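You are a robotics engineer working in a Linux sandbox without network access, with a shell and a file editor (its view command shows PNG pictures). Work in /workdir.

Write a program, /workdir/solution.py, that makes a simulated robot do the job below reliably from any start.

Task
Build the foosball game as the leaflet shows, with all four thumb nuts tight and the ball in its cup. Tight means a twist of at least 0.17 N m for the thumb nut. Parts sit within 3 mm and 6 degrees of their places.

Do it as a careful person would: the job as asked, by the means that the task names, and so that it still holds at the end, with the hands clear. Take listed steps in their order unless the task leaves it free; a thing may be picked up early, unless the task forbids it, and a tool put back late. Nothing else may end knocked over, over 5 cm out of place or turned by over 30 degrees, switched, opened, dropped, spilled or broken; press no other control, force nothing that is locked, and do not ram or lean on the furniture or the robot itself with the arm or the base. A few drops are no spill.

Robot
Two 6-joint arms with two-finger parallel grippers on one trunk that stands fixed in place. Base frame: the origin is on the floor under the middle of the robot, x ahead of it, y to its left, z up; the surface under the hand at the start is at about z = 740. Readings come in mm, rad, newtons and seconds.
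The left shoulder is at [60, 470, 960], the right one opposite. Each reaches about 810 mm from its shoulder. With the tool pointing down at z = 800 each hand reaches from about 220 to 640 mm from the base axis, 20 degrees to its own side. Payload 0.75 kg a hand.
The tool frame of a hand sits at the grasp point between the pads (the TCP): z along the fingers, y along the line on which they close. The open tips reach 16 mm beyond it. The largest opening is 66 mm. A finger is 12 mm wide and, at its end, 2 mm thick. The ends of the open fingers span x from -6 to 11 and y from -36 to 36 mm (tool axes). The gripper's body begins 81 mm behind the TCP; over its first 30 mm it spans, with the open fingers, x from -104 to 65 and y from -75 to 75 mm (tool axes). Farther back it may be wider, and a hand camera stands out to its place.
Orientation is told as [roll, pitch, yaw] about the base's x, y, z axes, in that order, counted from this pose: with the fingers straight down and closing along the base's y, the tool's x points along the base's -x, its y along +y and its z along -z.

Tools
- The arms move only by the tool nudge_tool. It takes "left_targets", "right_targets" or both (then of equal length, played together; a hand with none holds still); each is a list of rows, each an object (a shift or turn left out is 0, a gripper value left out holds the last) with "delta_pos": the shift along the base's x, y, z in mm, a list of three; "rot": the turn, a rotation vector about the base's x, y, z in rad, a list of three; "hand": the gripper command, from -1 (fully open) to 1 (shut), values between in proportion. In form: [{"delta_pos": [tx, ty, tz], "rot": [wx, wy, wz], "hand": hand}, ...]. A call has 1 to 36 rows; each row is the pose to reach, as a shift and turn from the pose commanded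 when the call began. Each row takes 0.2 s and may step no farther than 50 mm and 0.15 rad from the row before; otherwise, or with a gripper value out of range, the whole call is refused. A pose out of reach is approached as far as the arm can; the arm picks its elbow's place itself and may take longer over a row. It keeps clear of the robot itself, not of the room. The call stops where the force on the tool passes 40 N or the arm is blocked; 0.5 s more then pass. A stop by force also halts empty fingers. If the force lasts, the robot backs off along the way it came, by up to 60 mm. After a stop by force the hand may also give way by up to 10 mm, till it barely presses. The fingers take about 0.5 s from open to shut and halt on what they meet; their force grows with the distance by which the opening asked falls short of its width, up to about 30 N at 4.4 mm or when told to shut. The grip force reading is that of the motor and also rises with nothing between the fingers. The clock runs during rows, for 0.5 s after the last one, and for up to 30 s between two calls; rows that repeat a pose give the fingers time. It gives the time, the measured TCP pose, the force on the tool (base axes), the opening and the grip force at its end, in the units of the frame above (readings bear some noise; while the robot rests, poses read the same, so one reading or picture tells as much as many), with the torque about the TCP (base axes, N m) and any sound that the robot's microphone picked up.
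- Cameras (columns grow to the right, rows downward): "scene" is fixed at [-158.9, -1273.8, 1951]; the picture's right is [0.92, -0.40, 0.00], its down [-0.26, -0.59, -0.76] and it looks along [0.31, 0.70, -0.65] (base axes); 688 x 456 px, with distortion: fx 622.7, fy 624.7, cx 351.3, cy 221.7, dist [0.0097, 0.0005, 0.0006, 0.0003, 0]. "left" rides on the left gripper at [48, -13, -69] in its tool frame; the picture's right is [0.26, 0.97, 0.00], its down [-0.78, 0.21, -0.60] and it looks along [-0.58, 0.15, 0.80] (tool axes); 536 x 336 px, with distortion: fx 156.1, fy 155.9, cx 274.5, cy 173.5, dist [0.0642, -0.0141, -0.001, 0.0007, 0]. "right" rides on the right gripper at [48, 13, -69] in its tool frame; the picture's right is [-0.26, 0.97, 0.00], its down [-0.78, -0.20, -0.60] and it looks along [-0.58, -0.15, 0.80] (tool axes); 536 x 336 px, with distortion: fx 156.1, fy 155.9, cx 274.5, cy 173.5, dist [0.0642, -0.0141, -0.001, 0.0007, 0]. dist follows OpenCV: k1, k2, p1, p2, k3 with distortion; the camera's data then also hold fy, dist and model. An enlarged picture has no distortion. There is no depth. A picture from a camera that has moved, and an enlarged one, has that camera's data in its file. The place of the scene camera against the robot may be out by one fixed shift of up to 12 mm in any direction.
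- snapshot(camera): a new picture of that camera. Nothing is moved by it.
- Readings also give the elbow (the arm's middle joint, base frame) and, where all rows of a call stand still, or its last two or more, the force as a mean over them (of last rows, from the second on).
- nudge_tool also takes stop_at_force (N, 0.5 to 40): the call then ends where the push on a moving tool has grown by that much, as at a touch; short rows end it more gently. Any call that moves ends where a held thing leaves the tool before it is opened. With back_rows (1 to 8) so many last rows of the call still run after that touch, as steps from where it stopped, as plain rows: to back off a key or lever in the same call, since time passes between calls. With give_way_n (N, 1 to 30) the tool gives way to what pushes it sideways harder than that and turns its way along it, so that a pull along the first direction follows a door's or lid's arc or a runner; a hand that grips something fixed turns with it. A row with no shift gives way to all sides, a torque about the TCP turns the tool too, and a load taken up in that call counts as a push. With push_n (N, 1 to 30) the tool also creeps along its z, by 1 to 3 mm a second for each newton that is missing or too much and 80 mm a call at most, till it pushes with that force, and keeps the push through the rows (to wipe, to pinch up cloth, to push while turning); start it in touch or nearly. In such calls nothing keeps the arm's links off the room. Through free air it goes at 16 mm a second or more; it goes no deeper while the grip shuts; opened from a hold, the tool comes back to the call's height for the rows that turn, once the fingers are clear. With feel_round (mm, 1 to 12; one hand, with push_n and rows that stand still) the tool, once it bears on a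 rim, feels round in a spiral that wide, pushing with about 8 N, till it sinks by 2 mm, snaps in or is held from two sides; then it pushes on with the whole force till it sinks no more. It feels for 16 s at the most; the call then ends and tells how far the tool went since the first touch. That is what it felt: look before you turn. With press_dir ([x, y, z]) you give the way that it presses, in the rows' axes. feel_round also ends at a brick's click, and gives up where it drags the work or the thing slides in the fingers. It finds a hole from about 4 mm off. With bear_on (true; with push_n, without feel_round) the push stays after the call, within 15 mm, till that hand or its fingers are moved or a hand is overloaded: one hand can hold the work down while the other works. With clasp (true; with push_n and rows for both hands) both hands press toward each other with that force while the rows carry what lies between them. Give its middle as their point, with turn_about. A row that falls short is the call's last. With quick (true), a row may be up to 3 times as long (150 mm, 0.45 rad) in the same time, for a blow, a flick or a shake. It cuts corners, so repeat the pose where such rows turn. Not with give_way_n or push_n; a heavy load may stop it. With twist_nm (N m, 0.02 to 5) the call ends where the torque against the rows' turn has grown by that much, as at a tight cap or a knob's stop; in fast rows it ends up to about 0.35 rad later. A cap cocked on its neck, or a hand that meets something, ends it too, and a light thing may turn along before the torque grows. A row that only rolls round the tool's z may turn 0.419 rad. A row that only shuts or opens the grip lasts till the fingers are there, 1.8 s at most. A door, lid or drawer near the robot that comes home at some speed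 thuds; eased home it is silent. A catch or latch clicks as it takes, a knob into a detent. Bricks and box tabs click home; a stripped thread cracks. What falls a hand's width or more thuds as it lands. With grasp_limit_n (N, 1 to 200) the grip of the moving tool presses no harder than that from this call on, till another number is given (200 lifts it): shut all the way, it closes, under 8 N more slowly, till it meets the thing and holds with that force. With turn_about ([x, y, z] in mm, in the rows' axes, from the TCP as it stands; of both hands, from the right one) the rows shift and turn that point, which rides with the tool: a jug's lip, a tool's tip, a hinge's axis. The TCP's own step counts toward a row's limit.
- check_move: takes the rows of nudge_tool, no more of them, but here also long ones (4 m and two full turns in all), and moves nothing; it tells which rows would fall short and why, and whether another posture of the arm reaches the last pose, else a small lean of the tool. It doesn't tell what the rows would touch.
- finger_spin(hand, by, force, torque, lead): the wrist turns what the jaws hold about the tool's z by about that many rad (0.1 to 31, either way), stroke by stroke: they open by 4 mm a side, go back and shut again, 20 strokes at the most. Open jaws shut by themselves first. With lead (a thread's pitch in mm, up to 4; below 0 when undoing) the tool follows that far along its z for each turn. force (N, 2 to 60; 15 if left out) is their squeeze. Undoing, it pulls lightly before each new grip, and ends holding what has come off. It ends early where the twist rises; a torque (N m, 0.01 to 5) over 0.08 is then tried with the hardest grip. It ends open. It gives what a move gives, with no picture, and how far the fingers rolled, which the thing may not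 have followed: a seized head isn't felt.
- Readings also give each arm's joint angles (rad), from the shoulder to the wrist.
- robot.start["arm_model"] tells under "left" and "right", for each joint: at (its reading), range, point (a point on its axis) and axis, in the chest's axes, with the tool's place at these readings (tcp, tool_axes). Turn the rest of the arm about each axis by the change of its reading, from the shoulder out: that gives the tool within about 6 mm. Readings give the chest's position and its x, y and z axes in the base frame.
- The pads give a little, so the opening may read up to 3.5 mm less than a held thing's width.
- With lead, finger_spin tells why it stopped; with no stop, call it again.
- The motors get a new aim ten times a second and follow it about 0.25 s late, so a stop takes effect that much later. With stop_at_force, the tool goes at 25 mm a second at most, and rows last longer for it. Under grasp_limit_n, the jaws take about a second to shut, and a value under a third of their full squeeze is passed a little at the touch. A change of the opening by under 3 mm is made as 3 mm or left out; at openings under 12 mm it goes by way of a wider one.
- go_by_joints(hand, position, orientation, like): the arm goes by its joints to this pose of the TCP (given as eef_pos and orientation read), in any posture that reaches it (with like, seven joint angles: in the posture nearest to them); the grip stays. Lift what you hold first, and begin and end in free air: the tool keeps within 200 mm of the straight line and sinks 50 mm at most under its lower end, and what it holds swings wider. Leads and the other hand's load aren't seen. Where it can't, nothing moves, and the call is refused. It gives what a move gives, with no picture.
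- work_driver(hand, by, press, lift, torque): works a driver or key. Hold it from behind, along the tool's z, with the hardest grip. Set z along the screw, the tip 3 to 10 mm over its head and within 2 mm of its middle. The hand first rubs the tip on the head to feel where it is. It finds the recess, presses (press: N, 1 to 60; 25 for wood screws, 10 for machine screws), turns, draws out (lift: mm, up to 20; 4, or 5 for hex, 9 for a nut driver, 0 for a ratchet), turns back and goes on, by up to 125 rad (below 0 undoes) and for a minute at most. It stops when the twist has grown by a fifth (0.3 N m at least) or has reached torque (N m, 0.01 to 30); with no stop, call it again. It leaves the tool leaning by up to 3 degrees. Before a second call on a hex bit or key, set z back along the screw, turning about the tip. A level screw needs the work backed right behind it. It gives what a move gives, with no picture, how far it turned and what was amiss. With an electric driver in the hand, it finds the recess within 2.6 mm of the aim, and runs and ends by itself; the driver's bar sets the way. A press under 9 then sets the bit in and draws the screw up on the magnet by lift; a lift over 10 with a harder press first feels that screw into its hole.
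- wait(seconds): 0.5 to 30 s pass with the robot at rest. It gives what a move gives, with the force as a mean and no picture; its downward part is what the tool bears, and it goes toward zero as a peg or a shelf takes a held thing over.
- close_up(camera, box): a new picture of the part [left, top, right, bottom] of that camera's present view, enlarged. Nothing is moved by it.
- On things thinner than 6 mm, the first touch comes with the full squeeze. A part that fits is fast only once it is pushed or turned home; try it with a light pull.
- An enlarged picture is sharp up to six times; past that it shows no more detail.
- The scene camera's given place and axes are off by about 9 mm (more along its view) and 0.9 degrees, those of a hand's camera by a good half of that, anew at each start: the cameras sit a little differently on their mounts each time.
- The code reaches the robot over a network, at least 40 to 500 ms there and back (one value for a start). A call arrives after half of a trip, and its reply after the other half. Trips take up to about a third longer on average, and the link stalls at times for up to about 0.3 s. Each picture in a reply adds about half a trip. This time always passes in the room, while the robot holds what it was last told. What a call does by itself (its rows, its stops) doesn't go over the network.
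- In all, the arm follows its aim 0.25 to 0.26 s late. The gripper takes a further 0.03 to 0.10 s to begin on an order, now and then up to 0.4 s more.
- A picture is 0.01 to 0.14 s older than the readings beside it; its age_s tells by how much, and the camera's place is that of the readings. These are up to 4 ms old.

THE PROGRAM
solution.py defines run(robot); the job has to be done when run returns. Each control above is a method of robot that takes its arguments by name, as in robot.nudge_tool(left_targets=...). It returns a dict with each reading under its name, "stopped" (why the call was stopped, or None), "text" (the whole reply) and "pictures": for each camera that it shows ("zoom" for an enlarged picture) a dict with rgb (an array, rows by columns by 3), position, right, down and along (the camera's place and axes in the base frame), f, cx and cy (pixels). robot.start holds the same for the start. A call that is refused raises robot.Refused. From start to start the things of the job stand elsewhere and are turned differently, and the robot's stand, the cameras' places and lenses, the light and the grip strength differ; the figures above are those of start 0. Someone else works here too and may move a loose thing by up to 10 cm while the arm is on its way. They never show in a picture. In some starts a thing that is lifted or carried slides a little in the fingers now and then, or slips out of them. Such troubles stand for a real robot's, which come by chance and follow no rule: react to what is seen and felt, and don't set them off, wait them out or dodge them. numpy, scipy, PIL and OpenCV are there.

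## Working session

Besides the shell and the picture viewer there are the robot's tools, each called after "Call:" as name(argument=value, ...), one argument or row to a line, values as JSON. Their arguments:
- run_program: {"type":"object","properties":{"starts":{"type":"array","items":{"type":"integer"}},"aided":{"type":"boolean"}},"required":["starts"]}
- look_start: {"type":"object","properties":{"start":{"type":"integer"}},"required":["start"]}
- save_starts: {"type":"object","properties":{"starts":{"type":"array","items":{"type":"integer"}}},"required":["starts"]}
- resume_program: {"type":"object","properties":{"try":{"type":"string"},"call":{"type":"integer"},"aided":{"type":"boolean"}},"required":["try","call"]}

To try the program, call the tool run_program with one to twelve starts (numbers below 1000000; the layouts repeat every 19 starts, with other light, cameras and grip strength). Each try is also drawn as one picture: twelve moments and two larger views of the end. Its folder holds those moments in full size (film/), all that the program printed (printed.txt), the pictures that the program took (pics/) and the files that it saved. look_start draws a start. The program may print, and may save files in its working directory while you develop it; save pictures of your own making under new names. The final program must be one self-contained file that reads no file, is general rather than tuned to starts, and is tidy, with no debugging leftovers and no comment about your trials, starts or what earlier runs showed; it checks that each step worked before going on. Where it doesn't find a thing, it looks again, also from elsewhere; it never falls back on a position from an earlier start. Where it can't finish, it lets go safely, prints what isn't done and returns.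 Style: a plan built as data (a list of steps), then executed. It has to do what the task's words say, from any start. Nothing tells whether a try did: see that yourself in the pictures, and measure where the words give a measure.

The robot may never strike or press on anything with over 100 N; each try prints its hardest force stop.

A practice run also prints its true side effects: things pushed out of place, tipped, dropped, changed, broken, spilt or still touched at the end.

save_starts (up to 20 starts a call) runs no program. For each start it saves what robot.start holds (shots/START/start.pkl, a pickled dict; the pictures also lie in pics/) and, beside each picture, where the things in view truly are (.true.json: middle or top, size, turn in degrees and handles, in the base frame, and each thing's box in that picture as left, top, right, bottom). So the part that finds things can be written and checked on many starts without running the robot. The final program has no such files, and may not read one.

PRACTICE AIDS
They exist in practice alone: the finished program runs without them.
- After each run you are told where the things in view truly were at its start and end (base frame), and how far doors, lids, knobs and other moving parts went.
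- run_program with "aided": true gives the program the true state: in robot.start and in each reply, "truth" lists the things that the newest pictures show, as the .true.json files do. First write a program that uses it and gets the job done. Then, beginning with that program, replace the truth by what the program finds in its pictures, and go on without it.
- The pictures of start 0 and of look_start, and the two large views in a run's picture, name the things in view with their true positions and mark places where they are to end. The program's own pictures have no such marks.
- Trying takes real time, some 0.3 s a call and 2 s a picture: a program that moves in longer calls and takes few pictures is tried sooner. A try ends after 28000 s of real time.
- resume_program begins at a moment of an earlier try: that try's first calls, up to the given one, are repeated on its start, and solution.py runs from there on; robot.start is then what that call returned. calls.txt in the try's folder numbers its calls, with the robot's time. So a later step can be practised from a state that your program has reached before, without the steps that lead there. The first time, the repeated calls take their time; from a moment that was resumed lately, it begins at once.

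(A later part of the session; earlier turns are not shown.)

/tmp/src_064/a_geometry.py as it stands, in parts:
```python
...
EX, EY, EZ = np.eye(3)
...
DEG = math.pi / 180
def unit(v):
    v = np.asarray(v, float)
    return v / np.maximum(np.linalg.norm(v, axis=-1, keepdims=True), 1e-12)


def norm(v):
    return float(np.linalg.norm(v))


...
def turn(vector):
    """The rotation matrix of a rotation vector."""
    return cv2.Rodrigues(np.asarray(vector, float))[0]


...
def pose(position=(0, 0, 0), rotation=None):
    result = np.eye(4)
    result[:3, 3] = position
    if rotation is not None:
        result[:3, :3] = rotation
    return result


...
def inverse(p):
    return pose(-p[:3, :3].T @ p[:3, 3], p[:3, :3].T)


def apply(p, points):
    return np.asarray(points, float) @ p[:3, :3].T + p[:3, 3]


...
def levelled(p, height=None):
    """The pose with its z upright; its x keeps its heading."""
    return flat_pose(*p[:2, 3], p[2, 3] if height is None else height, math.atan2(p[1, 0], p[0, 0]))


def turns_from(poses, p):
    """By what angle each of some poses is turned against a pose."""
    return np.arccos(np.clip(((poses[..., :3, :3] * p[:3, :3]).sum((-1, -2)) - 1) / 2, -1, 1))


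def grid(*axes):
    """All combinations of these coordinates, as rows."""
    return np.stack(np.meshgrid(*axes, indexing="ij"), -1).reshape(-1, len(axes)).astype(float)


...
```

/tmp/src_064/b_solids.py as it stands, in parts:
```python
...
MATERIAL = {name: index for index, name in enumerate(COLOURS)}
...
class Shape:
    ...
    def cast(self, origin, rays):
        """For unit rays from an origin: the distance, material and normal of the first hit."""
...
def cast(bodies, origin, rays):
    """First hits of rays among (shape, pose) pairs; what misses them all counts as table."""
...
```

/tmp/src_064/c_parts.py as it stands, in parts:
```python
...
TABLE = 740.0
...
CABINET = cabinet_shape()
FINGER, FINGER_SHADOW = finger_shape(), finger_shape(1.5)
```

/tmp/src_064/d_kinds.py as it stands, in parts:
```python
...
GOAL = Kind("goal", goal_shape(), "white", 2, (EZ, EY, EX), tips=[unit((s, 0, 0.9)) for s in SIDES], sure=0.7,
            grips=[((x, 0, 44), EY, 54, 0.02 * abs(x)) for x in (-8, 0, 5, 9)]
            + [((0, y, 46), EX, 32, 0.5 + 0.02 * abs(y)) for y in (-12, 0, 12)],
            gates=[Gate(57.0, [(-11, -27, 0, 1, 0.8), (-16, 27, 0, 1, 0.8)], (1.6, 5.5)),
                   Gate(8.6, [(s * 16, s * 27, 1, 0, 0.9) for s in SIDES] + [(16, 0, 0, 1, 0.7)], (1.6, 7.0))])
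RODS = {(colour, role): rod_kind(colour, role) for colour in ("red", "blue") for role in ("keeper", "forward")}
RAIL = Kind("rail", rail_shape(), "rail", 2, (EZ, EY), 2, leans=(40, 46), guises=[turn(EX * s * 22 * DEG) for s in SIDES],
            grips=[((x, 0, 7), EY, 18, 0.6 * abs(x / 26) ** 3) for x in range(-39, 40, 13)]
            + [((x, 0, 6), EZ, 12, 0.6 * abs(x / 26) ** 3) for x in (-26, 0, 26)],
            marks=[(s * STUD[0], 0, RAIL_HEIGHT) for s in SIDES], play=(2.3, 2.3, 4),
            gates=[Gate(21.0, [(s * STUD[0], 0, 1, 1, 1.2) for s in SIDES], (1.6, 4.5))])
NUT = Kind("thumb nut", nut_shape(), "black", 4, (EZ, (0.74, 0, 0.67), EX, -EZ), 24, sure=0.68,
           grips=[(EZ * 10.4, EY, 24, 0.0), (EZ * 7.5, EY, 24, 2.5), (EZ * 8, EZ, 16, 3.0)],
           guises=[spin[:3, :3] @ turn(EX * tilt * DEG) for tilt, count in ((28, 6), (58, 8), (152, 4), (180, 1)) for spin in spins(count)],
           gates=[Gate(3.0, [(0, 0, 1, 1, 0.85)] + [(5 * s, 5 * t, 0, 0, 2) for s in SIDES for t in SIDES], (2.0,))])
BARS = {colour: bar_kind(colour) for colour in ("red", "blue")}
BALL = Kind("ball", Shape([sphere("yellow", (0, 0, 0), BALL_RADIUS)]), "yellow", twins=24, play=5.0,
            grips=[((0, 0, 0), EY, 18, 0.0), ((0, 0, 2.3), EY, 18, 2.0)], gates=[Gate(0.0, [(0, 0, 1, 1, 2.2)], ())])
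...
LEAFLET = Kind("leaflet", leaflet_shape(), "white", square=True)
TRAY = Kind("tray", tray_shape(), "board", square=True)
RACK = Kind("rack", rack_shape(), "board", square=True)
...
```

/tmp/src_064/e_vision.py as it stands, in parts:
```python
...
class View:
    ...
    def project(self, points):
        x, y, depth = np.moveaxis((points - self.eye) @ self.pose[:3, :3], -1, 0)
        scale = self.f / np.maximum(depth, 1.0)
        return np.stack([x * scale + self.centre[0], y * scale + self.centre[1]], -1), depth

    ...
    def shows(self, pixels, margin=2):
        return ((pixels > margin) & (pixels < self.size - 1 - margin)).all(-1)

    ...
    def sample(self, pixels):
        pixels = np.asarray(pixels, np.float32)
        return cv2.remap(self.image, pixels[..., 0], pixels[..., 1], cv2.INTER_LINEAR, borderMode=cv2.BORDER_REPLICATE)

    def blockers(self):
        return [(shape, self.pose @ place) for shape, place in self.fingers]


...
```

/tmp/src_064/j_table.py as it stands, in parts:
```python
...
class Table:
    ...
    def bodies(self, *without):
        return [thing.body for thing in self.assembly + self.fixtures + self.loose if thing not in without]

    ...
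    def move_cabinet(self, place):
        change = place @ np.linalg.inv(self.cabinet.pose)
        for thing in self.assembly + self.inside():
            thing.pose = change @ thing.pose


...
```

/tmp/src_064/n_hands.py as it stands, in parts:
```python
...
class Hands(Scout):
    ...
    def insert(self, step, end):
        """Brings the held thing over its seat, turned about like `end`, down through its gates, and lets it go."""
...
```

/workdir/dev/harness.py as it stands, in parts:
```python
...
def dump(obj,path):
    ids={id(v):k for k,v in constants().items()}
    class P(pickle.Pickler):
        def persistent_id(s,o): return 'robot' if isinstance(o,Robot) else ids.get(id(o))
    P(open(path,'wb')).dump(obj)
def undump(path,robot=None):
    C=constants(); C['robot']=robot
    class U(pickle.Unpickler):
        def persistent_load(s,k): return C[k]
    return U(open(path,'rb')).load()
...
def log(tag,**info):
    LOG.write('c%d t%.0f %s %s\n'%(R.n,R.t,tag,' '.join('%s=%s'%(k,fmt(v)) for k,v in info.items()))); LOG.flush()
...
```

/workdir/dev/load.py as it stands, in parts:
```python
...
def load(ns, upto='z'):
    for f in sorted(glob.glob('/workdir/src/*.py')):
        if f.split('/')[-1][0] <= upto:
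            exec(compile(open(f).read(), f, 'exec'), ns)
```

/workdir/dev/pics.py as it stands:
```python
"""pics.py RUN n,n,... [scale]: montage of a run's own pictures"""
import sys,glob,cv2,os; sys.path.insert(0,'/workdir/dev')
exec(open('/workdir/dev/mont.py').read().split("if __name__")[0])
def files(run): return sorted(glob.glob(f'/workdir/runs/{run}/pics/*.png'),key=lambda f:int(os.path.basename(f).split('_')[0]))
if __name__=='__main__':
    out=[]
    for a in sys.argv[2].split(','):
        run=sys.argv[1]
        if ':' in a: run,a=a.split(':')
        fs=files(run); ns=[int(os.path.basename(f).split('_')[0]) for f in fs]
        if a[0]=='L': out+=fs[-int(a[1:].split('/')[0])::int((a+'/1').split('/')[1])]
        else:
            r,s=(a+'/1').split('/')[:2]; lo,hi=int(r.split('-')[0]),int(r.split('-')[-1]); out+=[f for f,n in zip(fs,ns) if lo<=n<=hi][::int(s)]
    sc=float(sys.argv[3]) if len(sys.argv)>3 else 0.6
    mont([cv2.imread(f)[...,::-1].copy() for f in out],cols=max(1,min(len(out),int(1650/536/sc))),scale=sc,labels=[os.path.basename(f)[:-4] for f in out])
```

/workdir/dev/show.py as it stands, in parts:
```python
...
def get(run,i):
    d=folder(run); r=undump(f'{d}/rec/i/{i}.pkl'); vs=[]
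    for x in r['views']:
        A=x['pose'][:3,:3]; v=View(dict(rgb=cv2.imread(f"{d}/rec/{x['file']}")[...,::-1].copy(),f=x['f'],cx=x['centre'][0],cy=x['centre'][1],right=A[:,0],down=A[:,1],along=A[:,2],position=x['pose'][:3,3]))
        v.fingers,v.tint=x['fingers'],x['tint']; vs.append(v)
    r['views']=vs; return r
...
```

```bash
cd /workdir; sed -n 1,75p src/e_vision.py; sed -n 1,72p src/f_finding.py; grep -n -A16 "^def cast" src/b_solids.py; sed -n 1,60p dev/harness.py | grep -n -A25 "def record"
```

```text
# ---------------------------------------------------------------- pictures

def features(rgb):
    """Red against green, blue against green, and brightness, all as logarithms."""
    r, g, b = np.moveaxis(np.log(np.asarray(rgb, np.float32) + 10), -1, 0)
    return np.stack([r - g, b - g, (r + g + b) / 5], -1)


LOOKS, SHADED = (features(light * np.array(list(COLOURS.values()))) for light in (1.0, 0.5))


class View:
    """One picture, without distortion, and the pose of its camera (x right, y down, z along)."""

    def __init__(self, picture):
        rgb = np.asarray(picture["rgb"])
        self.f, self.centre = float(picture["f"]), np.array([picture["cx"], picture["cy"]], float)
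        self.size = np.array(rgb.shape[1::-1])
        if np.any(picture.get("dist", 0)):
            given = np.array([[self.f, 0, self.centre[0]], [0, picture.get("fy", self.f), self.centre[1]], [0, 0, 1]])
            wanted = np.array([[self.f, 0, self.centre[0]], [0, self.f, self.centre[1]], [0, 0, 1]])
            maps = cv2.initUndistortRectifyMap(given, np.asarray(picture["dist"], float), None, wanted,
                                               tuple(self.size), cv2.CV_32FC1)
            rgb = cv2.remap(rgb, *maps, cv2.INTER_LINEAR, borderMode=cv2.BORDER_REPLICATE)
        self.rgb = rgb
        self.image = features(cv2.GaussianBlur(rgb.astype(np.float32), (0, 0), 0.7))
        axes = np.array([picture["right"], picture["down"], picture["along"]], float).T
        self.pose = pose(picture["position"], Rotation.from_matrix(axes).as_matrix())
        self.fingers, self.tint = [], np.zeros(3)

    @property
    def eye(self):
        return self.pose[:3, 3]

    def project(self, points):
        x, y, depth = np.moveaxis((points - self.eye) @ self.pose[:3, :3], -1, 0)
        scale = self.f / np.maximum(depth, 1.0)
        return np.stack([x * scale + self.centre[0], y * scale + self.centre[1]], -1), depth

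    def rays(self, pixels):
        flat = (np.asarray(pixels, float) - self.centre) / self.f
        return unit(np.concatenate([flat, np.ones(flat.shape[:-1] + (1,))], -1) @ self.pose[:3, :3].T)

    def on_level(self, pixels, height):
        rays = self.rays(pixels)
        return self.eye + rays * ((height - self.eye[2]) / np.minimum(rays[..., 2:], -0.02))

    def shows(self, pixels, margin=2):
        return ((pixels > margin) & (pixels < self.size - 1 - margin)).all(-1)

    def may_show(self, points, reach):
        """Whether anything within some reach of these points is in the picture."""
        pixels, depth = self.project(points)
        return self.shows(pixels, -1.5 * reach * self.f / np.maximum(depth, 1.0)[..., None])

    def sample(self, pixels):
        pixels = np.asarray(pixels, np.float32)
        return cv2.remap(self.image, pixels[..., 0], pixels[..., 1], cv2.INTER_LINEAR, borderMode=cv2.BORDER_REPLICATE)

    def blockers(self):
        return [(shape, self.pose @ place) for shape, place in self.fingers]


class Outline:
    """The edge points of a shape that a view should show, and how each should look."""

    def __init__(self, view, shape, place, others=(), most=500):
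        self.view = view
        rows = shape.edges
        eye = apply(inverse(place), view.eye)
        point, tangent, first, second = rows[:, 0:3], rows[:, 3:6].copy(), rows[:, 6:9], rows[:, 9:12]
        radius, kind, number = rows[:, 12:13], rows[:, 13], rows[:, 14].astype(int)
        sight = eye - point
        facing_first, facing_second = (sight * first).sum(1) > 0, (sight * second).sum(1) > 0


# ---------------------------------------------------------------- finding things by their colours

BLACK, WHITE, SHADE_PRICE = MATERIAL["black"], MATERIAL["white"], 0.6
TINTED = [MATERIAL[name] for name in ("table", "wood", "red", "blue", "brass", "yellow")]


class Colours:
    """How much each pixel of a view looks like each material, from 0 to 1; most are also known in shade."""

    def __init__(self, view, masks=()):
        self.view = view
        weights = np.float32([1, 1, 0.7]) / 0.09
        image = (view.image - view.tint).astype(np.float32) * weights
        gaps, dim = ((looks ** 2).sum(1) - 2 * image @ looks.T for looks in (LOOKS * weights, SHADED * weights))
        gaps[..., TINTED] = np.minimum(gaps[..., TINTED], dim[..., TINTED] + 1.5)
        gaps[..., BLACK] = np.minimum(gaps[..., BLACK], np.minimum(dim[..., BLACK], gaps[..., MATERIAL["hole"]]))
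        gaps[..., WHITE] = np.min([gaps[..., WHITE], gaps[..., MATERIAL["net"]] + SHADE_PRICE, dim[..., WHITE] + 1.5], axis=0)
        self.maps = np.exp((gaps.min(-1, keepdims=True) - gaps) / 2).astype(np.float16)
        columns, rows = np.arange(2, view.size[0], 4), np.arange(2, view.size[1], 4)
        rays = view.rays(grid(columns, rows))
        covered = (cast(view.blockers() + list(masks), view.eye, rays)[3] >= 0) | (rays[:, 2] > -0.45)
        covered = cv2.dilate(covered.reshape(len(columns), -1).T.astype(np.uint8), np.ones((3, 3)))
        self.free = np.pad(cv2.resize(covered, tuple(view.size), interpolation=cv2.INTER_NEAREST)[1:-1, 1:-1] == 0, 1)
        self.maps *= self.free[..., None]
        self.depths = np.full(self.free.shape, np.inf, np.float32)

    def index(self, pixels):
        x, y = (np.clip(pixels[..., k] + 0.5, 0, self.view.size[k] - 1).astype(np.int32) for k in (0, 1))
        return y * int(self.view.size[0]) + x

    def at(self, pixels, materials):
        """The likeness at these pixels, and whether they are in sight."""
        index = self.index(pixels)
        return self.maps.take(index * len(COLOURS) + materials), self.free.take(index)

    def hidden(self, points):
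        """Whether points lie behind a claimed body."""
        return np.linalg.norm(points - self.view.eye, axis=-1) > self.depths.take(self.index(self.view.project(points)[0])) + 25

    def patch(self, shape, place, most):
        """A grid of pixels over a body, as columns and rows."""
        pixels = self.view.project(apply(place, block(shape.low - 4, shape.high + 4)))[0]
        low, high = np.clip(pixels.min(0), 0, self.view.size), np.clip(pixels.max(0), 0, self.view.size)
        stride = int(math.sqrt(np.prod(high - low) / most)) + 1
        return [np.arange(int(a), int(b), stride) for a, b in zip(low, high)], stride

    def claim(self, shape, place):
        """Takes away the colours that this body explains, and notes how far off it is."""
        (xs, ys), stride = self.patch(shape, place, 20000)
        if not len(xs) * len(ys):
            return
        distance, shown, _, owner = cast([(shape, place)], self.view.eye, self.view.rays(grid(xs, ys)))
        window = self.depths[ys[0]:ys[-1] + 1, xs[0]:xs[-1] + 1]
        np.minimum(window, cv2.resize(distance.reshape(len(xs), -1).T, window.shape[::-1], interpolation=cv2.INTER_NEAREST), window)
        for material in np.unique(shown[owner == 0]):
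            mask = np.zeros(self.free.shape, np.uint8)
            x, y = grid(xs, ys)[(owner == 0) & (shown == material)].astype(int).T
            mask[y, x] = 1
            self.maps[cv2.dilate(mask, np.ones((stride + 3, stride + 3))) > 0, material] = 0

    def seeds(self, kind):
        """Pixels in patches of a kind's key colour that aren't far too wide for it."""
        core = cv2.erode((self.maps[..., kind.key] > 0.7).astype(np.uint8), np.ones((2, 2)))[::2, ::2]
        width = 1.2 * np.median(kind.shape.high - kind.shape.low) * self.view.f / (self.view.eye[2] - TABLE)
        wide = cv2.morphologyEx(core, cv2.MORPH_OPEN, np.ones((int(width) + 3,) * 2))
        return 2.0 * np.argwhere(core > cv2.dilate(wide, np.ones((5, 5))))[:, ::-1]


class Pattern:
    """Points on top of a resting thing with their colours, and a ring round it that lacks its key colour."""
151:def cast(bodies, origin, rays):
152-    """First hits of rays among (shape, pose) pairs; what misses them all counts as table."""
153-    distance, material = np.full(len(rays), np.inf), np.full(len(rays), MATERIAL["table"])
154-    normal, owner = np.tile(EZ, (len(rays), 1)), np.full(len(rays), -1)
155-    for index, (shape, place) in enumerate(bodies):
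156-        offset = place[:3, 3] - origin
157-        near = np.nonzero(offset @ offset - (rays @ offset) ** 2 < shape.reach ** 2)[0]
158-        if len(near):
159-            d, m, n = shape.cast(-offset @ place[:3, :3], rays[near] @ place[:3, :3])
160-            closer = d < distance[near]
161-            near = near[closer]
162-            distance[near], material[near], owner[near] = d[closer], m[closer], index
163-            normal[near] = n[closer] @ place[:3, :3].T
164-    return distance, material, normal, owner
165-
166-
167-def from_above(shape, place, points):
```

```bash
cd /workdir; cat > /tmp/gather.py <<'E'
import sys,re,glob,pickle,os; sys.argv=sys.argv[:1]; sys.path.insert(0,'/workdir/dev')
from show import *
cases=[]
for d in sorted(glob.glob('/workdir/runs/0[56]*_start*')):
    if not os.path.exists(d+'/log.txt'): continue
    run=os.path.basename(d); lines=open(d+'/log.txt').read().splitlines()
    recs=[(int(m[1]),int(m[2]),m[3],l) for l in lines if (m:=re.match(r'c(\d+) t\d+ #(\d+) (\w+)',l))]
    cks=sorted(int(os.path.basename(f)[2:-4]) for f in glob.glob(d+'/ck*.pkl'))
    for k,(c,i,tag,l) in enumerate(recs):
        if tag=='kept' and 'kind=goal' in l and (k==0 or recs[k-1][0]!=c):
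            ms=[r for r in recs[k:k+16] if r[2]=='mesh' and r[0]<c+12]
            if ms: cases.append((run,i,[m[1] for m in ms],max([x for x in cks if x<c],default=None),max(r[1] for r in recs[:k] if r[2]=='cabinet'),[r[1] for r in recs[k+1:k+14] if r[0]==c and r[2] in('kept','refound') and 'kind=goal' in r[3]]))
print(len(cases)); pickle.dump(cases,open('/tmp/goalcases.pkl','wb'))
r=get(cases[-1][0],cases[-1][2][0]); print(r.keys(),r['info'],r['views'][0].size,r['views'][0].f)
ck=undump(f'/workdir/runs/{cases[-1][0]}/ck{cases[-1][3]}.pkl'); print(type(ck), list(ck)[:10] if isinstance(ck,dict) else '')
E
python3 /tmp/gather.py; grep -n -B1 -A8 "def bodies" src/j_table.py; grep -n -A8 "def masks" src/j_table.py;  grep -n -A6 "def grid" src/a_geometry.py
```

```text
142
dict_keys(['tag', 'info', 'bodies', 'views']) {'side': -1, 'mesh': 0.005412936210632324} [536 332] 394.1
<class 'foos.Builder'> 
65-
66:    def bodies(self, *without):
67-        return [thing.body for thing in self.assembly + self.fixtures + self.loose if thing not in without]
68-
69-    def masks(self):
70-        """The leaflet's pictures must not be taken for parts."""
71-        return [thing.body for thing in self.fixtures if thing.kind is LEAFLET]
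72-
73-    def relief(self, *without):
74-        return Relief(self.bodies(*without), self.borders)
69:    def masks(self):
70-        """The leaflet's pictures must not be taken for parts."""
71-        return [thing.body for thing in self.fixtures if thing.kind is LEAFLET]
72-
73-    def relief(self, *without):
74-        return Relief(self.bodies(*without), self.borders)
75-
76-    def bears(self, points):
77-        return inset(self.borders, points[..., 0], points[..., 1]) > 0
109:def grid(*axes):
110-    """All combinations of these coordinates, as rows."""
111-    return np.stack(np.meshgrid(*axes, indexing="ij"), -1).reshape(-1, len(axes)).astype(float)
112-
113-
114-def block(low, high):
115-    """The eight corners of a box."""
```

```bash
cd /workdir; grep -n -A48 "^def route" src/*.py | cut -d- -f3- | cut -c1-150; cat dev/ed.py
```

```text
src/j_table.py:171:def route(arm, goal, relief, load=np.zeros((0, 3))):
    """Readings along a way to a tool pose: straight up, across no higher than needed, to a halt, and straight down."""
    start, bulk = arm.tool, np.vstack([BULK, opened(0)[:TIP_POINTS], load])

    def column(tool, level, pull):
        heights = np.linspace(0, max(0.0, level - tool[2, 3]), int(max(0.0, level - tool[2, 3]) / 25) + 2)
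        return [arm.within_reach(shifted(tool, EZ * h), pull * (h == heights[-1])) for h in heights[1:]]

    for pull, rise in itertools.product((0, 90), range(0, 260, 25)):
        level = min(start[2, 3], goal[2, 3]) + rise
        up, down = column(start, level, pull), column(goal, level, pull)
        across = arm.arc(up[-1], down[-1])
        tools = [up[-1]] + [arm.tool_at(read) for read in across]
        tools = np.array(tools + [between(a, b, 0.5) for a, b in zip(tools, tools[1:])])
        if relief.gap(carried(tools, bulk), 16).min() > 16 + 0.05 * np.abs(load).max(initial=0):
            rising, sinking = ([arm.reading_for(tool) for tool in part] for part in (up, down[-2::-1] + [goal]))
            before = (rising + across)[-2]
            braking = [before + (across[-1] - before) * share for share in (0.55, 0.85, 1, 1)]
            return rising + across[:-1] + braking + sinking
    raise Trouble(f"there is no free way for the {arm.side} arm")


def viewpoint(arm, points, distance, directions, relief, bodies=()):
    """The cost of the best tool pose from which the camera sees these points along one of the directions, and the pose.

    Earlier directions are preferred. The fingers hide the lower part of the picture.
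    """
    target, best = points.mean(0), (np.inf, None)
    for rank, direction in enumerate(unit(directions)):
        eye = target - distance * direction
        rays = unit(points - eye)
        hidden = (cast(bodies, eye, rays)[0] < np.linalg.norm(points - eye, axis=1) - 25).mean()
        cameras = pose(eye, swing(EZ, direction)) @ spins(24) @ pose(rotation=turn(-EX * 30 * DEG))
        tools = cameras @ inverse(arm.mount)
        x, y, z = np.moveaxis(rays @ cameras[:, :3, :3], -1, 0)
        missed = ((np.abs(x) > 1.6 * z) | (y < -1.07 * z) | (y > -0.2 * z)).mean(1)
        swung = np.abs(arm.link.angles(tools)[:, 5] - arm.read[5])
        costs = 0.1 * rank + 3 * missed + 3 * hidden + 0.02 * swung
        costs[(arm.room(tools) < 4) | (relief.gap(carried(tools, BULK), 16) < 20)] = np.inf
        if costs.min() < best[0]:
            best = costs.min(), tools[costs.argmin()]
    return best
def sub(f,a,b):
    import glob
    p=glob.glob('/workdir/src/'+f+'*.py')[0]; s=open(p).read(); assert s.count(a)==1,(f,a[:60],s.count(a)); open(p,'w').write(s.replace(a,b))
def between(f,a,b,new):
    import glob
    p=glob.glob('/workdir/src/'+f+'*.py')[0]; s=open(p).read(); assert s.count(a)==1,(f,a,s.count(a)); i=s.index(a); j=s.index(b,i+1) if b else len(s); open(p,'w').write(s[:i]+new+s[j:])
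```

```bash
cd /workdir; cat > /tmp/tnet.py <<'E'
import sys,re,glob,pickle,os; sys.argv=sys.argv[:1]; sys.path.insert(0,'/workdir/dev')
from show import *
out=[]
for run,k,ms,ck,cab,more in pickle.load(open('/tmp/goalcases.pkl','rb')):
    try:
        K=get(run,k); M=[get(run,m) for m in ms]; b=undump(f'/workdir/runs/{run}/ck{ck}.pkl'); C=get(run,cab)
    except Exception as e: continue
    t=b.table; t.move_cabinet(levelled(C['bodies'][0][1],TABLE)); place=M[0]['bodies'][0][1]
    goals=[x for x in t.loose if x.kind is GOAL]
    own=min(goals,key=lambda g:norm((g.pose-place)[:3,3]),default=None)
    if own is not None and len(goals)==2 and norm((own.pose-place)[:3,3])>30: own=None
    known=[bd for bd in t.bodies(own) if norm((bd[1]-place)[:3,3])>25 or bd[0] is not GOAL.shape]
    first=K['bodies'][0][1]
    for j in more[:1]:
        r=get(run,j)
        if r['tag']=='refound' and norm((r['bodies'][0][1]-place)[:3,3])<norm((first-place)[:3,3])+6 and turns_from(r['bodies'][0][1],place)<turns_from(first,place): first=r['bodies'][0][1]
    old={m['info']['side']:m['info']['mesh'] for m in M}
    for v in K['views']+[m['views'][0] for m in M]: v.image=v.image[...,2].astype(np.float16); v.rgb=None; v.fingers=[f[1] for f in v.fingers]
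    out.append(dict(run=run,k=k,ms=ms,old=old,looks=[(v,first) for v in K['views']]+[(m['views'][0],m['bodies'][0][1]) for m in M],known=[('cab' if s is CABINET else next(x.kind.name for x in t.assembly+t.fixtures+t.loose if x.kind.shape is s),p) for s,p in known]))
pickle.dump(out,open('/tmp/goaldata.pkl','wb')); print(len(out))
E
time python3 /tmp/tnet.py; ls -la /tmp/goaldata.pkl
```

```text
142
-rw-r--r-- 1 agent agent 200245885 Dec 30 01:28 /tmp/goaldata.pkl
real	0m5.753s
user	0m3.231s
sys	0m0.746s
```

```bash
cd /workdir; cat > /tmp/net.py <<'E'
GOAL_TURNS = [pose(GOAL.shape.middle, turn(EZ * z * DEG) @ turn(EX * x * DEG)) @ pose(-GOAL.shape.middle) for x in (0, 90) for z in (0, 180)]
def cells(view, place, known):
    shape, found = GOAL.shape, []
    toward = unit(apply(inverse(place), view.eye) - shape.middle)
    for axis in np.nonzero(np.abs(toward) > 0.35)[0]:
        spans = [np.arange(low + 7, high - 7, 0.4) for low, high in zip(shape.low, shape.high)]
        spans[axis] = [(shape.high if toward[axis] > 0 else shape.low)[axis]]
        face = apply(place, grid(*spans)).reshape(len(spans[axis == 0 and 1 or 0]), -1, 3)
        shown = view.sample(view.project(face)[0])
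        shown = shown[..., 2] if shown.ndim == 3 else shown
        detail = cv2.blur(np.abs(cv2.GaussianBlur(shown, (0, 0), 1.0) - cv2.GaussianBlur(shown, (0, 0), 4.0)), (15, 15))
        points, detail = face[4::8, 4::8].reshape(-1, 3), detail[4::8, 4::8].ravel()
        rays = unit(points - view.eye)
        seen = view.shows(view.project(points)[0]) & (cast(view.blockers() + known, view.eye, rays)[0] > np.linalg.norm(points - view.eye, axis=1))
        nets = np.array([cast([(shape, place @ t)], view.eye, rays[seen])[1] == MATERIAL["net"] for t in GOAL_TURNS]).reshape(4, -1)
        found.append((axis, abs(toward[axis]), detail[seen], nets))
    return found
E
cat > /tmp/t2.py <<'E'
import sys,pickle; sys.argv=sys.argv[:1]; sys.path.insert(0,'/workdir/dev')
from show import *
exec(open('/tmp/net.py').read())
shapes={k.name:k.shape for k in [GOAL,RAIL,NUT,BALL,LEAFLET,TRAY,RACK,*BARS.values(),*RODS.values()]}; shapes['cab']=CABINET
res=[]
for c in pickle.load(open('/tmp/goaldata.pkl','rb')):
    known=[(shapes[n],p) for n,p in c['known']]; L=[]
    ref=c['looks'][-1][1]
    for v,p in c['looks']:
        if turns_from(p,ref)>0.7: p=ref
        v.image=v.image.astype(np.float32); v.fingers=[(FINGER_SHADOW,f) for f in v.fingers]
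        L.append(cells(v,p,known))
    res.append(dict(run=c['run'],k=c['k'],ms=c['ms'],old=c['old'],L=L,up=ref[2,:3].round(1)))
pickle.dump(res,open('/tmp/goalcells.pkl','wb'))
E
time python3 /tmp/t2.py; cat > /tmp/t3.py <<'E'
import pickle,numpy as np
R=pickle.load(open('/tmp/goalcells.pkl','rb'))
D={}
for r in R:
    o=r['old']
    if len(o)==2 and max(o.values())>1.8*min(o.values()) and max(o.values())>0.011 and r['up'][2]>0.9:
        t=0 if o[1]>o[-1] else 1
        for k,l in enumerate(r['L']):
            for axis,cos,d,n in l:
                for cl in (0,1): D.setdefault((k>=2,axis,cl),[]).append(d[n[t]==cl])
for key in sorted(D):
    d=np.hstack(D[key])
    if len(d): print(key,len(d),np.percentile(d,[2,10,25,50,75,90,98]).round(4))
for E0 in (0.009,0.011,0.013):
  bad=[];ms=[]
  for r in R:
    s=sum((2*n-1)@np.tanh(2*np.log(d/E0))*cos for l in r['L'] for axis,cos,d,n in l); o=r['old']; t=int(o.get(-1,.01)>o.get(1,.01)); m=np.sort(s)[-1]-np.sort(s)[-2]; ms.append(m)
    if s.argmax()!=t or m<45: bad.append((r['run'],r['k'],r['ms'],t,s.round().tolist(),r['up'].tolist()))
  print(E0,np.percentile(ms,[0,5,25,50,90]).round())
  for b in bad: print('  ',b)
E
python3 /tmp/t3.py
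```

```text
(False, np.int64(0), 0) 252 [0.0029 0.0042 0.0052 0.0087 0.0248 0.0365 0.0464]
(False, np.int64(0), 1) 478 [0.0202 0.027  0.036  0.0478 0.061  0.0702 0.0894]
(False, np.int64(1), 1) 580 [0.0116 0.0159 0.0216 0.0284 0.0399 0.0547 0.0823]
(False, np.int64(2), 0) 17251 [0.0003 0.0005 0.0006 0.0008 0.0011 0.0016 0.0023]
(True, np.int64(0), 0) 13631 [0.0036 0.0046 0.0057 0.0073 0.01   0.0176 0.0362]
(True, np.int64(0), 1) 17939 [0.0112 0.0149 0.0195 0.0284 0.0428 0.0625 0.1096]
(True, np.int64(2), 0) 17280 [0.0003 0.0005 0.0007 0.0009 0.0012 0.0016 0.0022]
0.009 [ 16.  47. 137. 163. 200.]
   ('056_start51', 32, [36, 38], 0, [249.0, 295.0, -225.0, -241.0], [-0.1, 0.0, 1.0])
   ('056_start51', 82, [84], 0, [217.0, 188.0, -206.0, -183.0], [-0.2, 0.0, 1.0])
   ('056_start51', 114, [116], 0, [231.0, 191.0, -216.0, -199.0], [0.0, -0.0, 1.0])
   ('056_start53', 77, [79], 0, [221.0, 187.0, -195.0, -188.0], [-0.1, 0.0, 1.0])
   ('056_start53', 245, [248], 0, [100.0, -324.0, 419.0, 362.0], [0.6, -0.0, 0.8])
   ('056_start53', 283, [286], 0, [89.0, -38.0, 107.0, 91.0], [0.8, 0.0, 0.6])
   ('056_start54', 38, [43, 45], 1, [215.0, 179.0, -290.0, -240.0], [-0.1, -0.2, 1.0])
   ('056_start55', 63, [66, 68], 1, [242.0, 258.0, -253.0, -215.0], [-0.0, -0.0, 1.0])
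   ('057_start66', 53, [55, 57], 0, [247.0, 305.0, -227.0, -234.0], [-0.0, 0.0, 1.0])
   ('057_start70', 32, [36, 38], 1, [312.0, 248.0, -232.0, -227.0], [-0.0, -0.0, 1.0])
   ('063_start123', 52, [54, 56], 1, [315.0, 229.0, -254.0, -248.0], [-0.0, -0.0, 1.0])
   ('064_start108', 35, [39, 41], 1, [310.0, 231.0, -216.0, -227.0], [-0.1, -0.0, 1.0])
0.011 [  5.  70. 148. 177. 218.]
   ('056_start51', 32, [36, 38], 0, [231.0, 313.0, -245.0, -259.0], [-0.1, 0.0, 1.0])
   ('056_start53', 245, [248], 0, [100.0, -323.0, 417.0, 361.0], [0.6, -0.0, 0.8])
   ('056_start53', 283, [286], 0, [86.0, -22.0, 91.0, 75.0], [0.8, 0.0, 0.6])
   ('056_start54', 38, [43, 45], 1, [221.0, 175.0, -302.0, -255.0], [-0.1, -0.2, 1.0])
   ('056_start55', 63, [66, 68], 1, [261.0, 243.0, -270.0, -233.0], [-0.0, -0.0, 1.0])
   ('057_start66', 53, [55, 57], 0, [229.0, 323.0, -246.0, -250.0], [-0.0, 0.0, 1.0])
   ('057_start70', 32, [36, 38], 1, [329.0, 229.0, -246.0, -246.0], [-0.0, -0.0, 1.0])
   ('063_start123', 52, [54, 56], 1, [329.0, 214.0, -265.0, -264.0], [-0.0, -0.0, 1.0])
   ('064_start108', 35, [39, 41], 1, [327.0, 211.0, -236.0, -247.0], [-0.1, -0.0, 1.0])
0.013 [  5.  81. 147. 177. 228.]
   ('056_start51', 32, [36, 38], 0, [219.0, 325.0, -258.0, -271.0], [-0.1, 0.0, 1.0])
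   ('056_start53', 245, [248], 0, [99.0, -321.0, 414.0, 359.0], [0.6, -0.0, 0.8])
   ('056_start53', 283, [286], 0, [83.0, -8.0, 78.0, 61.0], [0.8, 0.0, 0.6])
   ('056_start54', 38, [43, 45], 1, [224.0, 173.0, -310.0, -265.0], [-0.1, -0.2, 1.0])
   ('056_start55', 63, [66, 68], 1, [275.0, 232.0, -283.0, -247.0], [-0.0, -0.0, 1.0])
   ('057_start66', 53, [55, 57], 0, [216.0, 334.0, -258.0, -259.0], [-0.0, 0.0, 1.0])
   ('057_start70', 32, [36, 38], 1, [339.0, 216.0, -254.0, -260.0], [-0.0, -0.0, 1.0])
   ('063_start123', 52, [54, 56], 1, [338.0, 204.0, -271.0, -274.0], [-0.0, -0.0, 1.0])
   ('064_start108', 35, [39, 41], 1, [337.0, 199.0, -250.0, -261.0], [-0.1, -0.0, 1.0])
real	0m2.707s
user	0m2.702s
sys	0m0.183s
```

```bash
cd /workdir; python3 dev/show.py 056_start51 36,38,056_start54:43,056_start54:45,056_start55:66,056_start55:68,057_start66:55,057_start66:57,057_start70:36,057_start70:38,063_start123:54,063_start123:56,056_start53:245,056_start53:248,056_start53:283,056_start53:286 0.5
```

```text
(no output)
```

View /tmp/m.png

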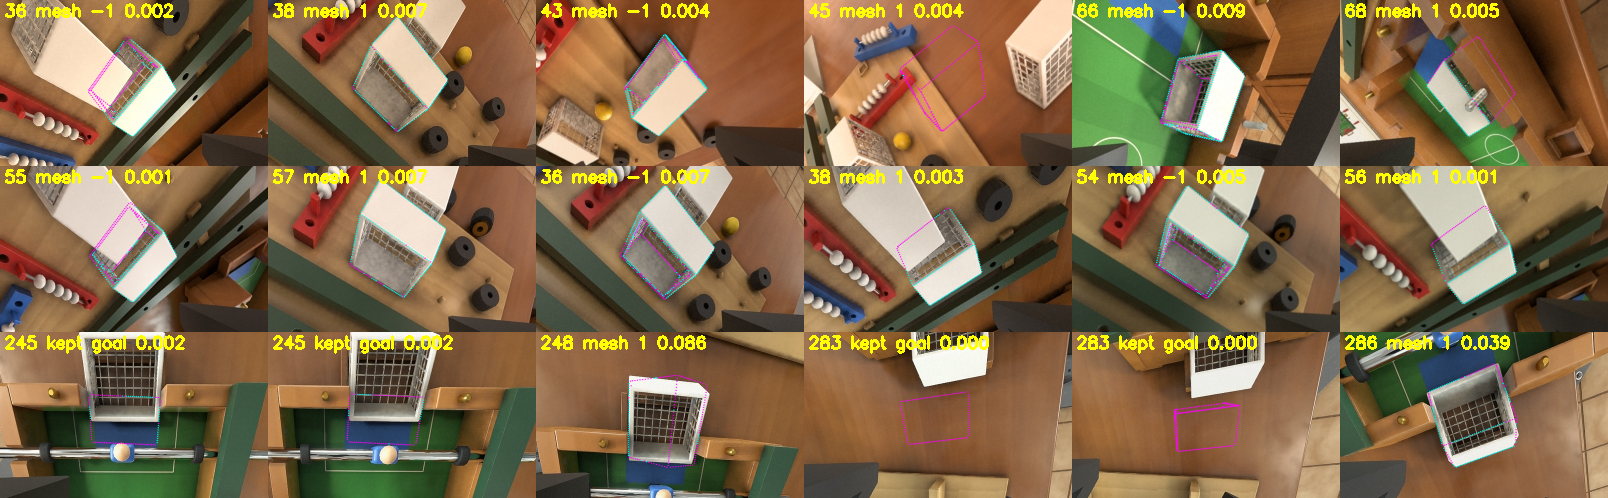

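```bash
cd /workdir; sed -n '/^def seatings/,$p' src/k_legs.py; python3 dev/pics.py 065_start119 559,561,564,566,575-584,065_start137:L14/2 0.5
```

```text
def seatings(kind, place, rolls):
    """The poses in which a thing may go into its seat, and their costs."""
    poses = (place @ kind.twins[:, None] @ rolls).reshape(-1, 4, 4)
    return poses, 6 * (1 - poses[:, 2, 2])


@functools.lru_cache(maxsize=None)
def footprint(kind, rest):
    """Points under a resting thing: where it needs support, and where it needs room."""
    corners = apply(kind.resting(kind.rests[rest]), kind.shape.corners)[:, :2]
    low, high = corners.min(0), corners.max(0)
    middle, half = (low + high) / 2, (high - low) / 2
    return [np.pad(grid(*(np.linspace(m - h, m + h, int(h / 3) + 2) for m, h in zip(middle, size))), ((0, 0), (0, 1)))
            for size in (0.75 * half, half + 4)]


def stretch(arm, places):
    """How far places on the table are beyond an arm's easy reach."""
    return np.maximum(np.linalg.norm(places - arm.link.shoulder[:2], axis=1) - 530, 0)


def spots(kind, rest, relief, cabinet, preference, count):
    """Level places with room for a thing, the most preferred first, as poses of the support and costs."""
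    places = grid(np.arange(200, 720, 7.0), np.arange(-560, 561, 7.0))
    chance = np.random.default_rng(0)
    places = places[np.argsort(preference(places) + chance.uniform(0, 45, len(places)))[:6000]]
    frames = levelled(cabinet) @ np.vstack([spins(24), spins(4), spins(4), spins(4)])[chance.integers(36, size=len(places))]
    frames[:, :2, 3] = places
    support, room = (carried(frames, points) for points in footprint(kind, rest))
    level, around = relief.under(support), relief.under(room, 2)
    frames[:, 2, 3] = level.max(1)
    good = (np.ptp(level, axis=1) < 1.5) & (around.max(1) < level.max(1) + 1.5) & (around.min(1) > TABLE - 5)
    good &= np.isin(np.rint((level.max(1) - TABLE) / 10), (0, 1, 3, 9))
    narrow = np.ptp(around, axis=1) > 3
    perches = [(cabinet @ step.seat @ pose(EZ * RAIL_HEIGHT), 4.0) for step in PLAN if step.kind is RAIL and kind in BARS.values()]
    perches = [perch for perch in perches if abs(relief.gap(apply(perch[0], footprint(kind, 0)[0]))) < 1.5 and not rest]
    return perches + list(zip(frames[good], 2.5 * narrow[good]))[:count]


def leanings(kind, rest, righting):
    """Poses in which a thing may be let go so that it comes to this rest, and their costs."""
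    poses, costs = [kind.resting(kind.rests[rest])], [0.0]
    axes = (EX,) if kind.shape.slender else (EX, EY)
    for side, axis, angle, rise in itertools.product(SIDES, axes, kind.leans * righting, (0, 4.5, 9)):
        poses.append(shifted(kind.resting(turn(side * axis * angle * DEG) @ kind.rests[rest]), EZ * rise))
        costs.append(1.5 + 0.3 * (angle - min(kind.leans)) + 0.04 * rise ** 2)
    return (kind.twins[:, None] @ np.array(poses)).reshape(-1, 4, 4), np.tile(costs, len(kind.twins))


def plan_leg(arms, table, thing, step, margin, avoid=(), relays=True):
    """The cheapest next leg that brings a thing to a step's seat, or nearer to it; or None.

    Grasps like those in `avoid` have failed before. A thing is righted well away from ledges, in case it rolls back.
    """
    kind, grasps, relief, cabinet = thing.kind, grasps_of(thing.kind), table.relief(thing), table.cabinet.pose
    righting = bool(thing.pose[2, 2] < 0.8)
    steepest = STEEPEST_RIGHTING if righting else STEEPEST
    picks = {arm: Ends(arm, grasps, *takings(thing), relief, steepest=steepest) for arm in arms}
    for pick, failed in itertools.product(picks.values(), avoid):
        pick.cost += 2.0 * (np.abs(pick.pose @ grasps.tools - failed)[:, :3] < (0.3, 0.3, 0.3, 8)).all((1, 2))
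    drops = {arm: Ends(arm, grasps, *seatings(kind, cabinet @ step.release, kind.rolls), relief, margin=margin) for arm in arms}
    legs = [Leg(arm, thing, picks[arm], drops[arm], True) for arm in arms]
    pairs = itertools.product((a for a in arms if picks[a].possible.any()), (a for a in arms if drops[a].possible.any()))
    for (first, second), rest in itertools.product(pairs, range(len(kind.rests))):
        if not relays or min(leg.cost for leg in legs) < RELAY_COST + 1.5:
            break
        lifted_out = rest > 0 and rest == kind.settled(thing.pose)[0] and min(leg.cost for leg in legs) > 25
        if rest and kind.rests[rest][2] < thing.pose[2, 2] + 0.5 and not lifted_out:
            continue

        def preference(places):
            return stretch(first, places) + stretch(second, places) + 0.1 * np.linalg.norm(places - thing.middle[:2], axis=1)

        poses, costs = leanings(kind, rest, righting and not lifted_out)
        places = [(spot, narrow) for spot, narrow in spots(kind, rest, relief, cabinet, preference, 700)
                  if not righting or relief.under(spot[:3, 3], 50 * lifted_out) < TABLE + 12 + 10 * lifted_out
                  and relief.under(apply(spot, footprint(kind, rest)[0]), -20).min() > spot[2, 3] - 1.5]
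        handlings, weighed = [], 0
        for count, (spot, narrow) in enumerate(places[:15 if lifted_out else 100 if righting else None]):
            least = min(leg.cost for leg in legs)
            if count > 20 and least < RELAY_COST + 0.03 * count or righting and weighed > MOST_WEIGHED:
                break
            there = Thing(kind, spot @ kind.resting(kind.rests[rest]))
            again = Ends(second, grasps, *takings(there), relief, drops[second].possible)
            onward = min(Leg(second, there, again, drops[second], True).cost, 10 + 3 * rest if righting else np.inf)
            extra = RELAY_COST + narrow + onward
            if extra + (min(handlings) if len(handlings) > 7 else 0) >= least:
                continue
            drop = Ends(first, grasps, spot @ poses, costs, relief, picks[first].possible, steepest, 8.0)
            weighed += len(drop.all[0])
            if drop.cost.min() < GRAZE + 3 * righting:
                legs.append(Leg(first, thing, picks[first], drop, False, extra))
                handlings.append(legs[-1].cost - extra)
    best = min(legs, key=lambda leg: leg.cost)
    return best if np.isfinite(best.cost) else None
```

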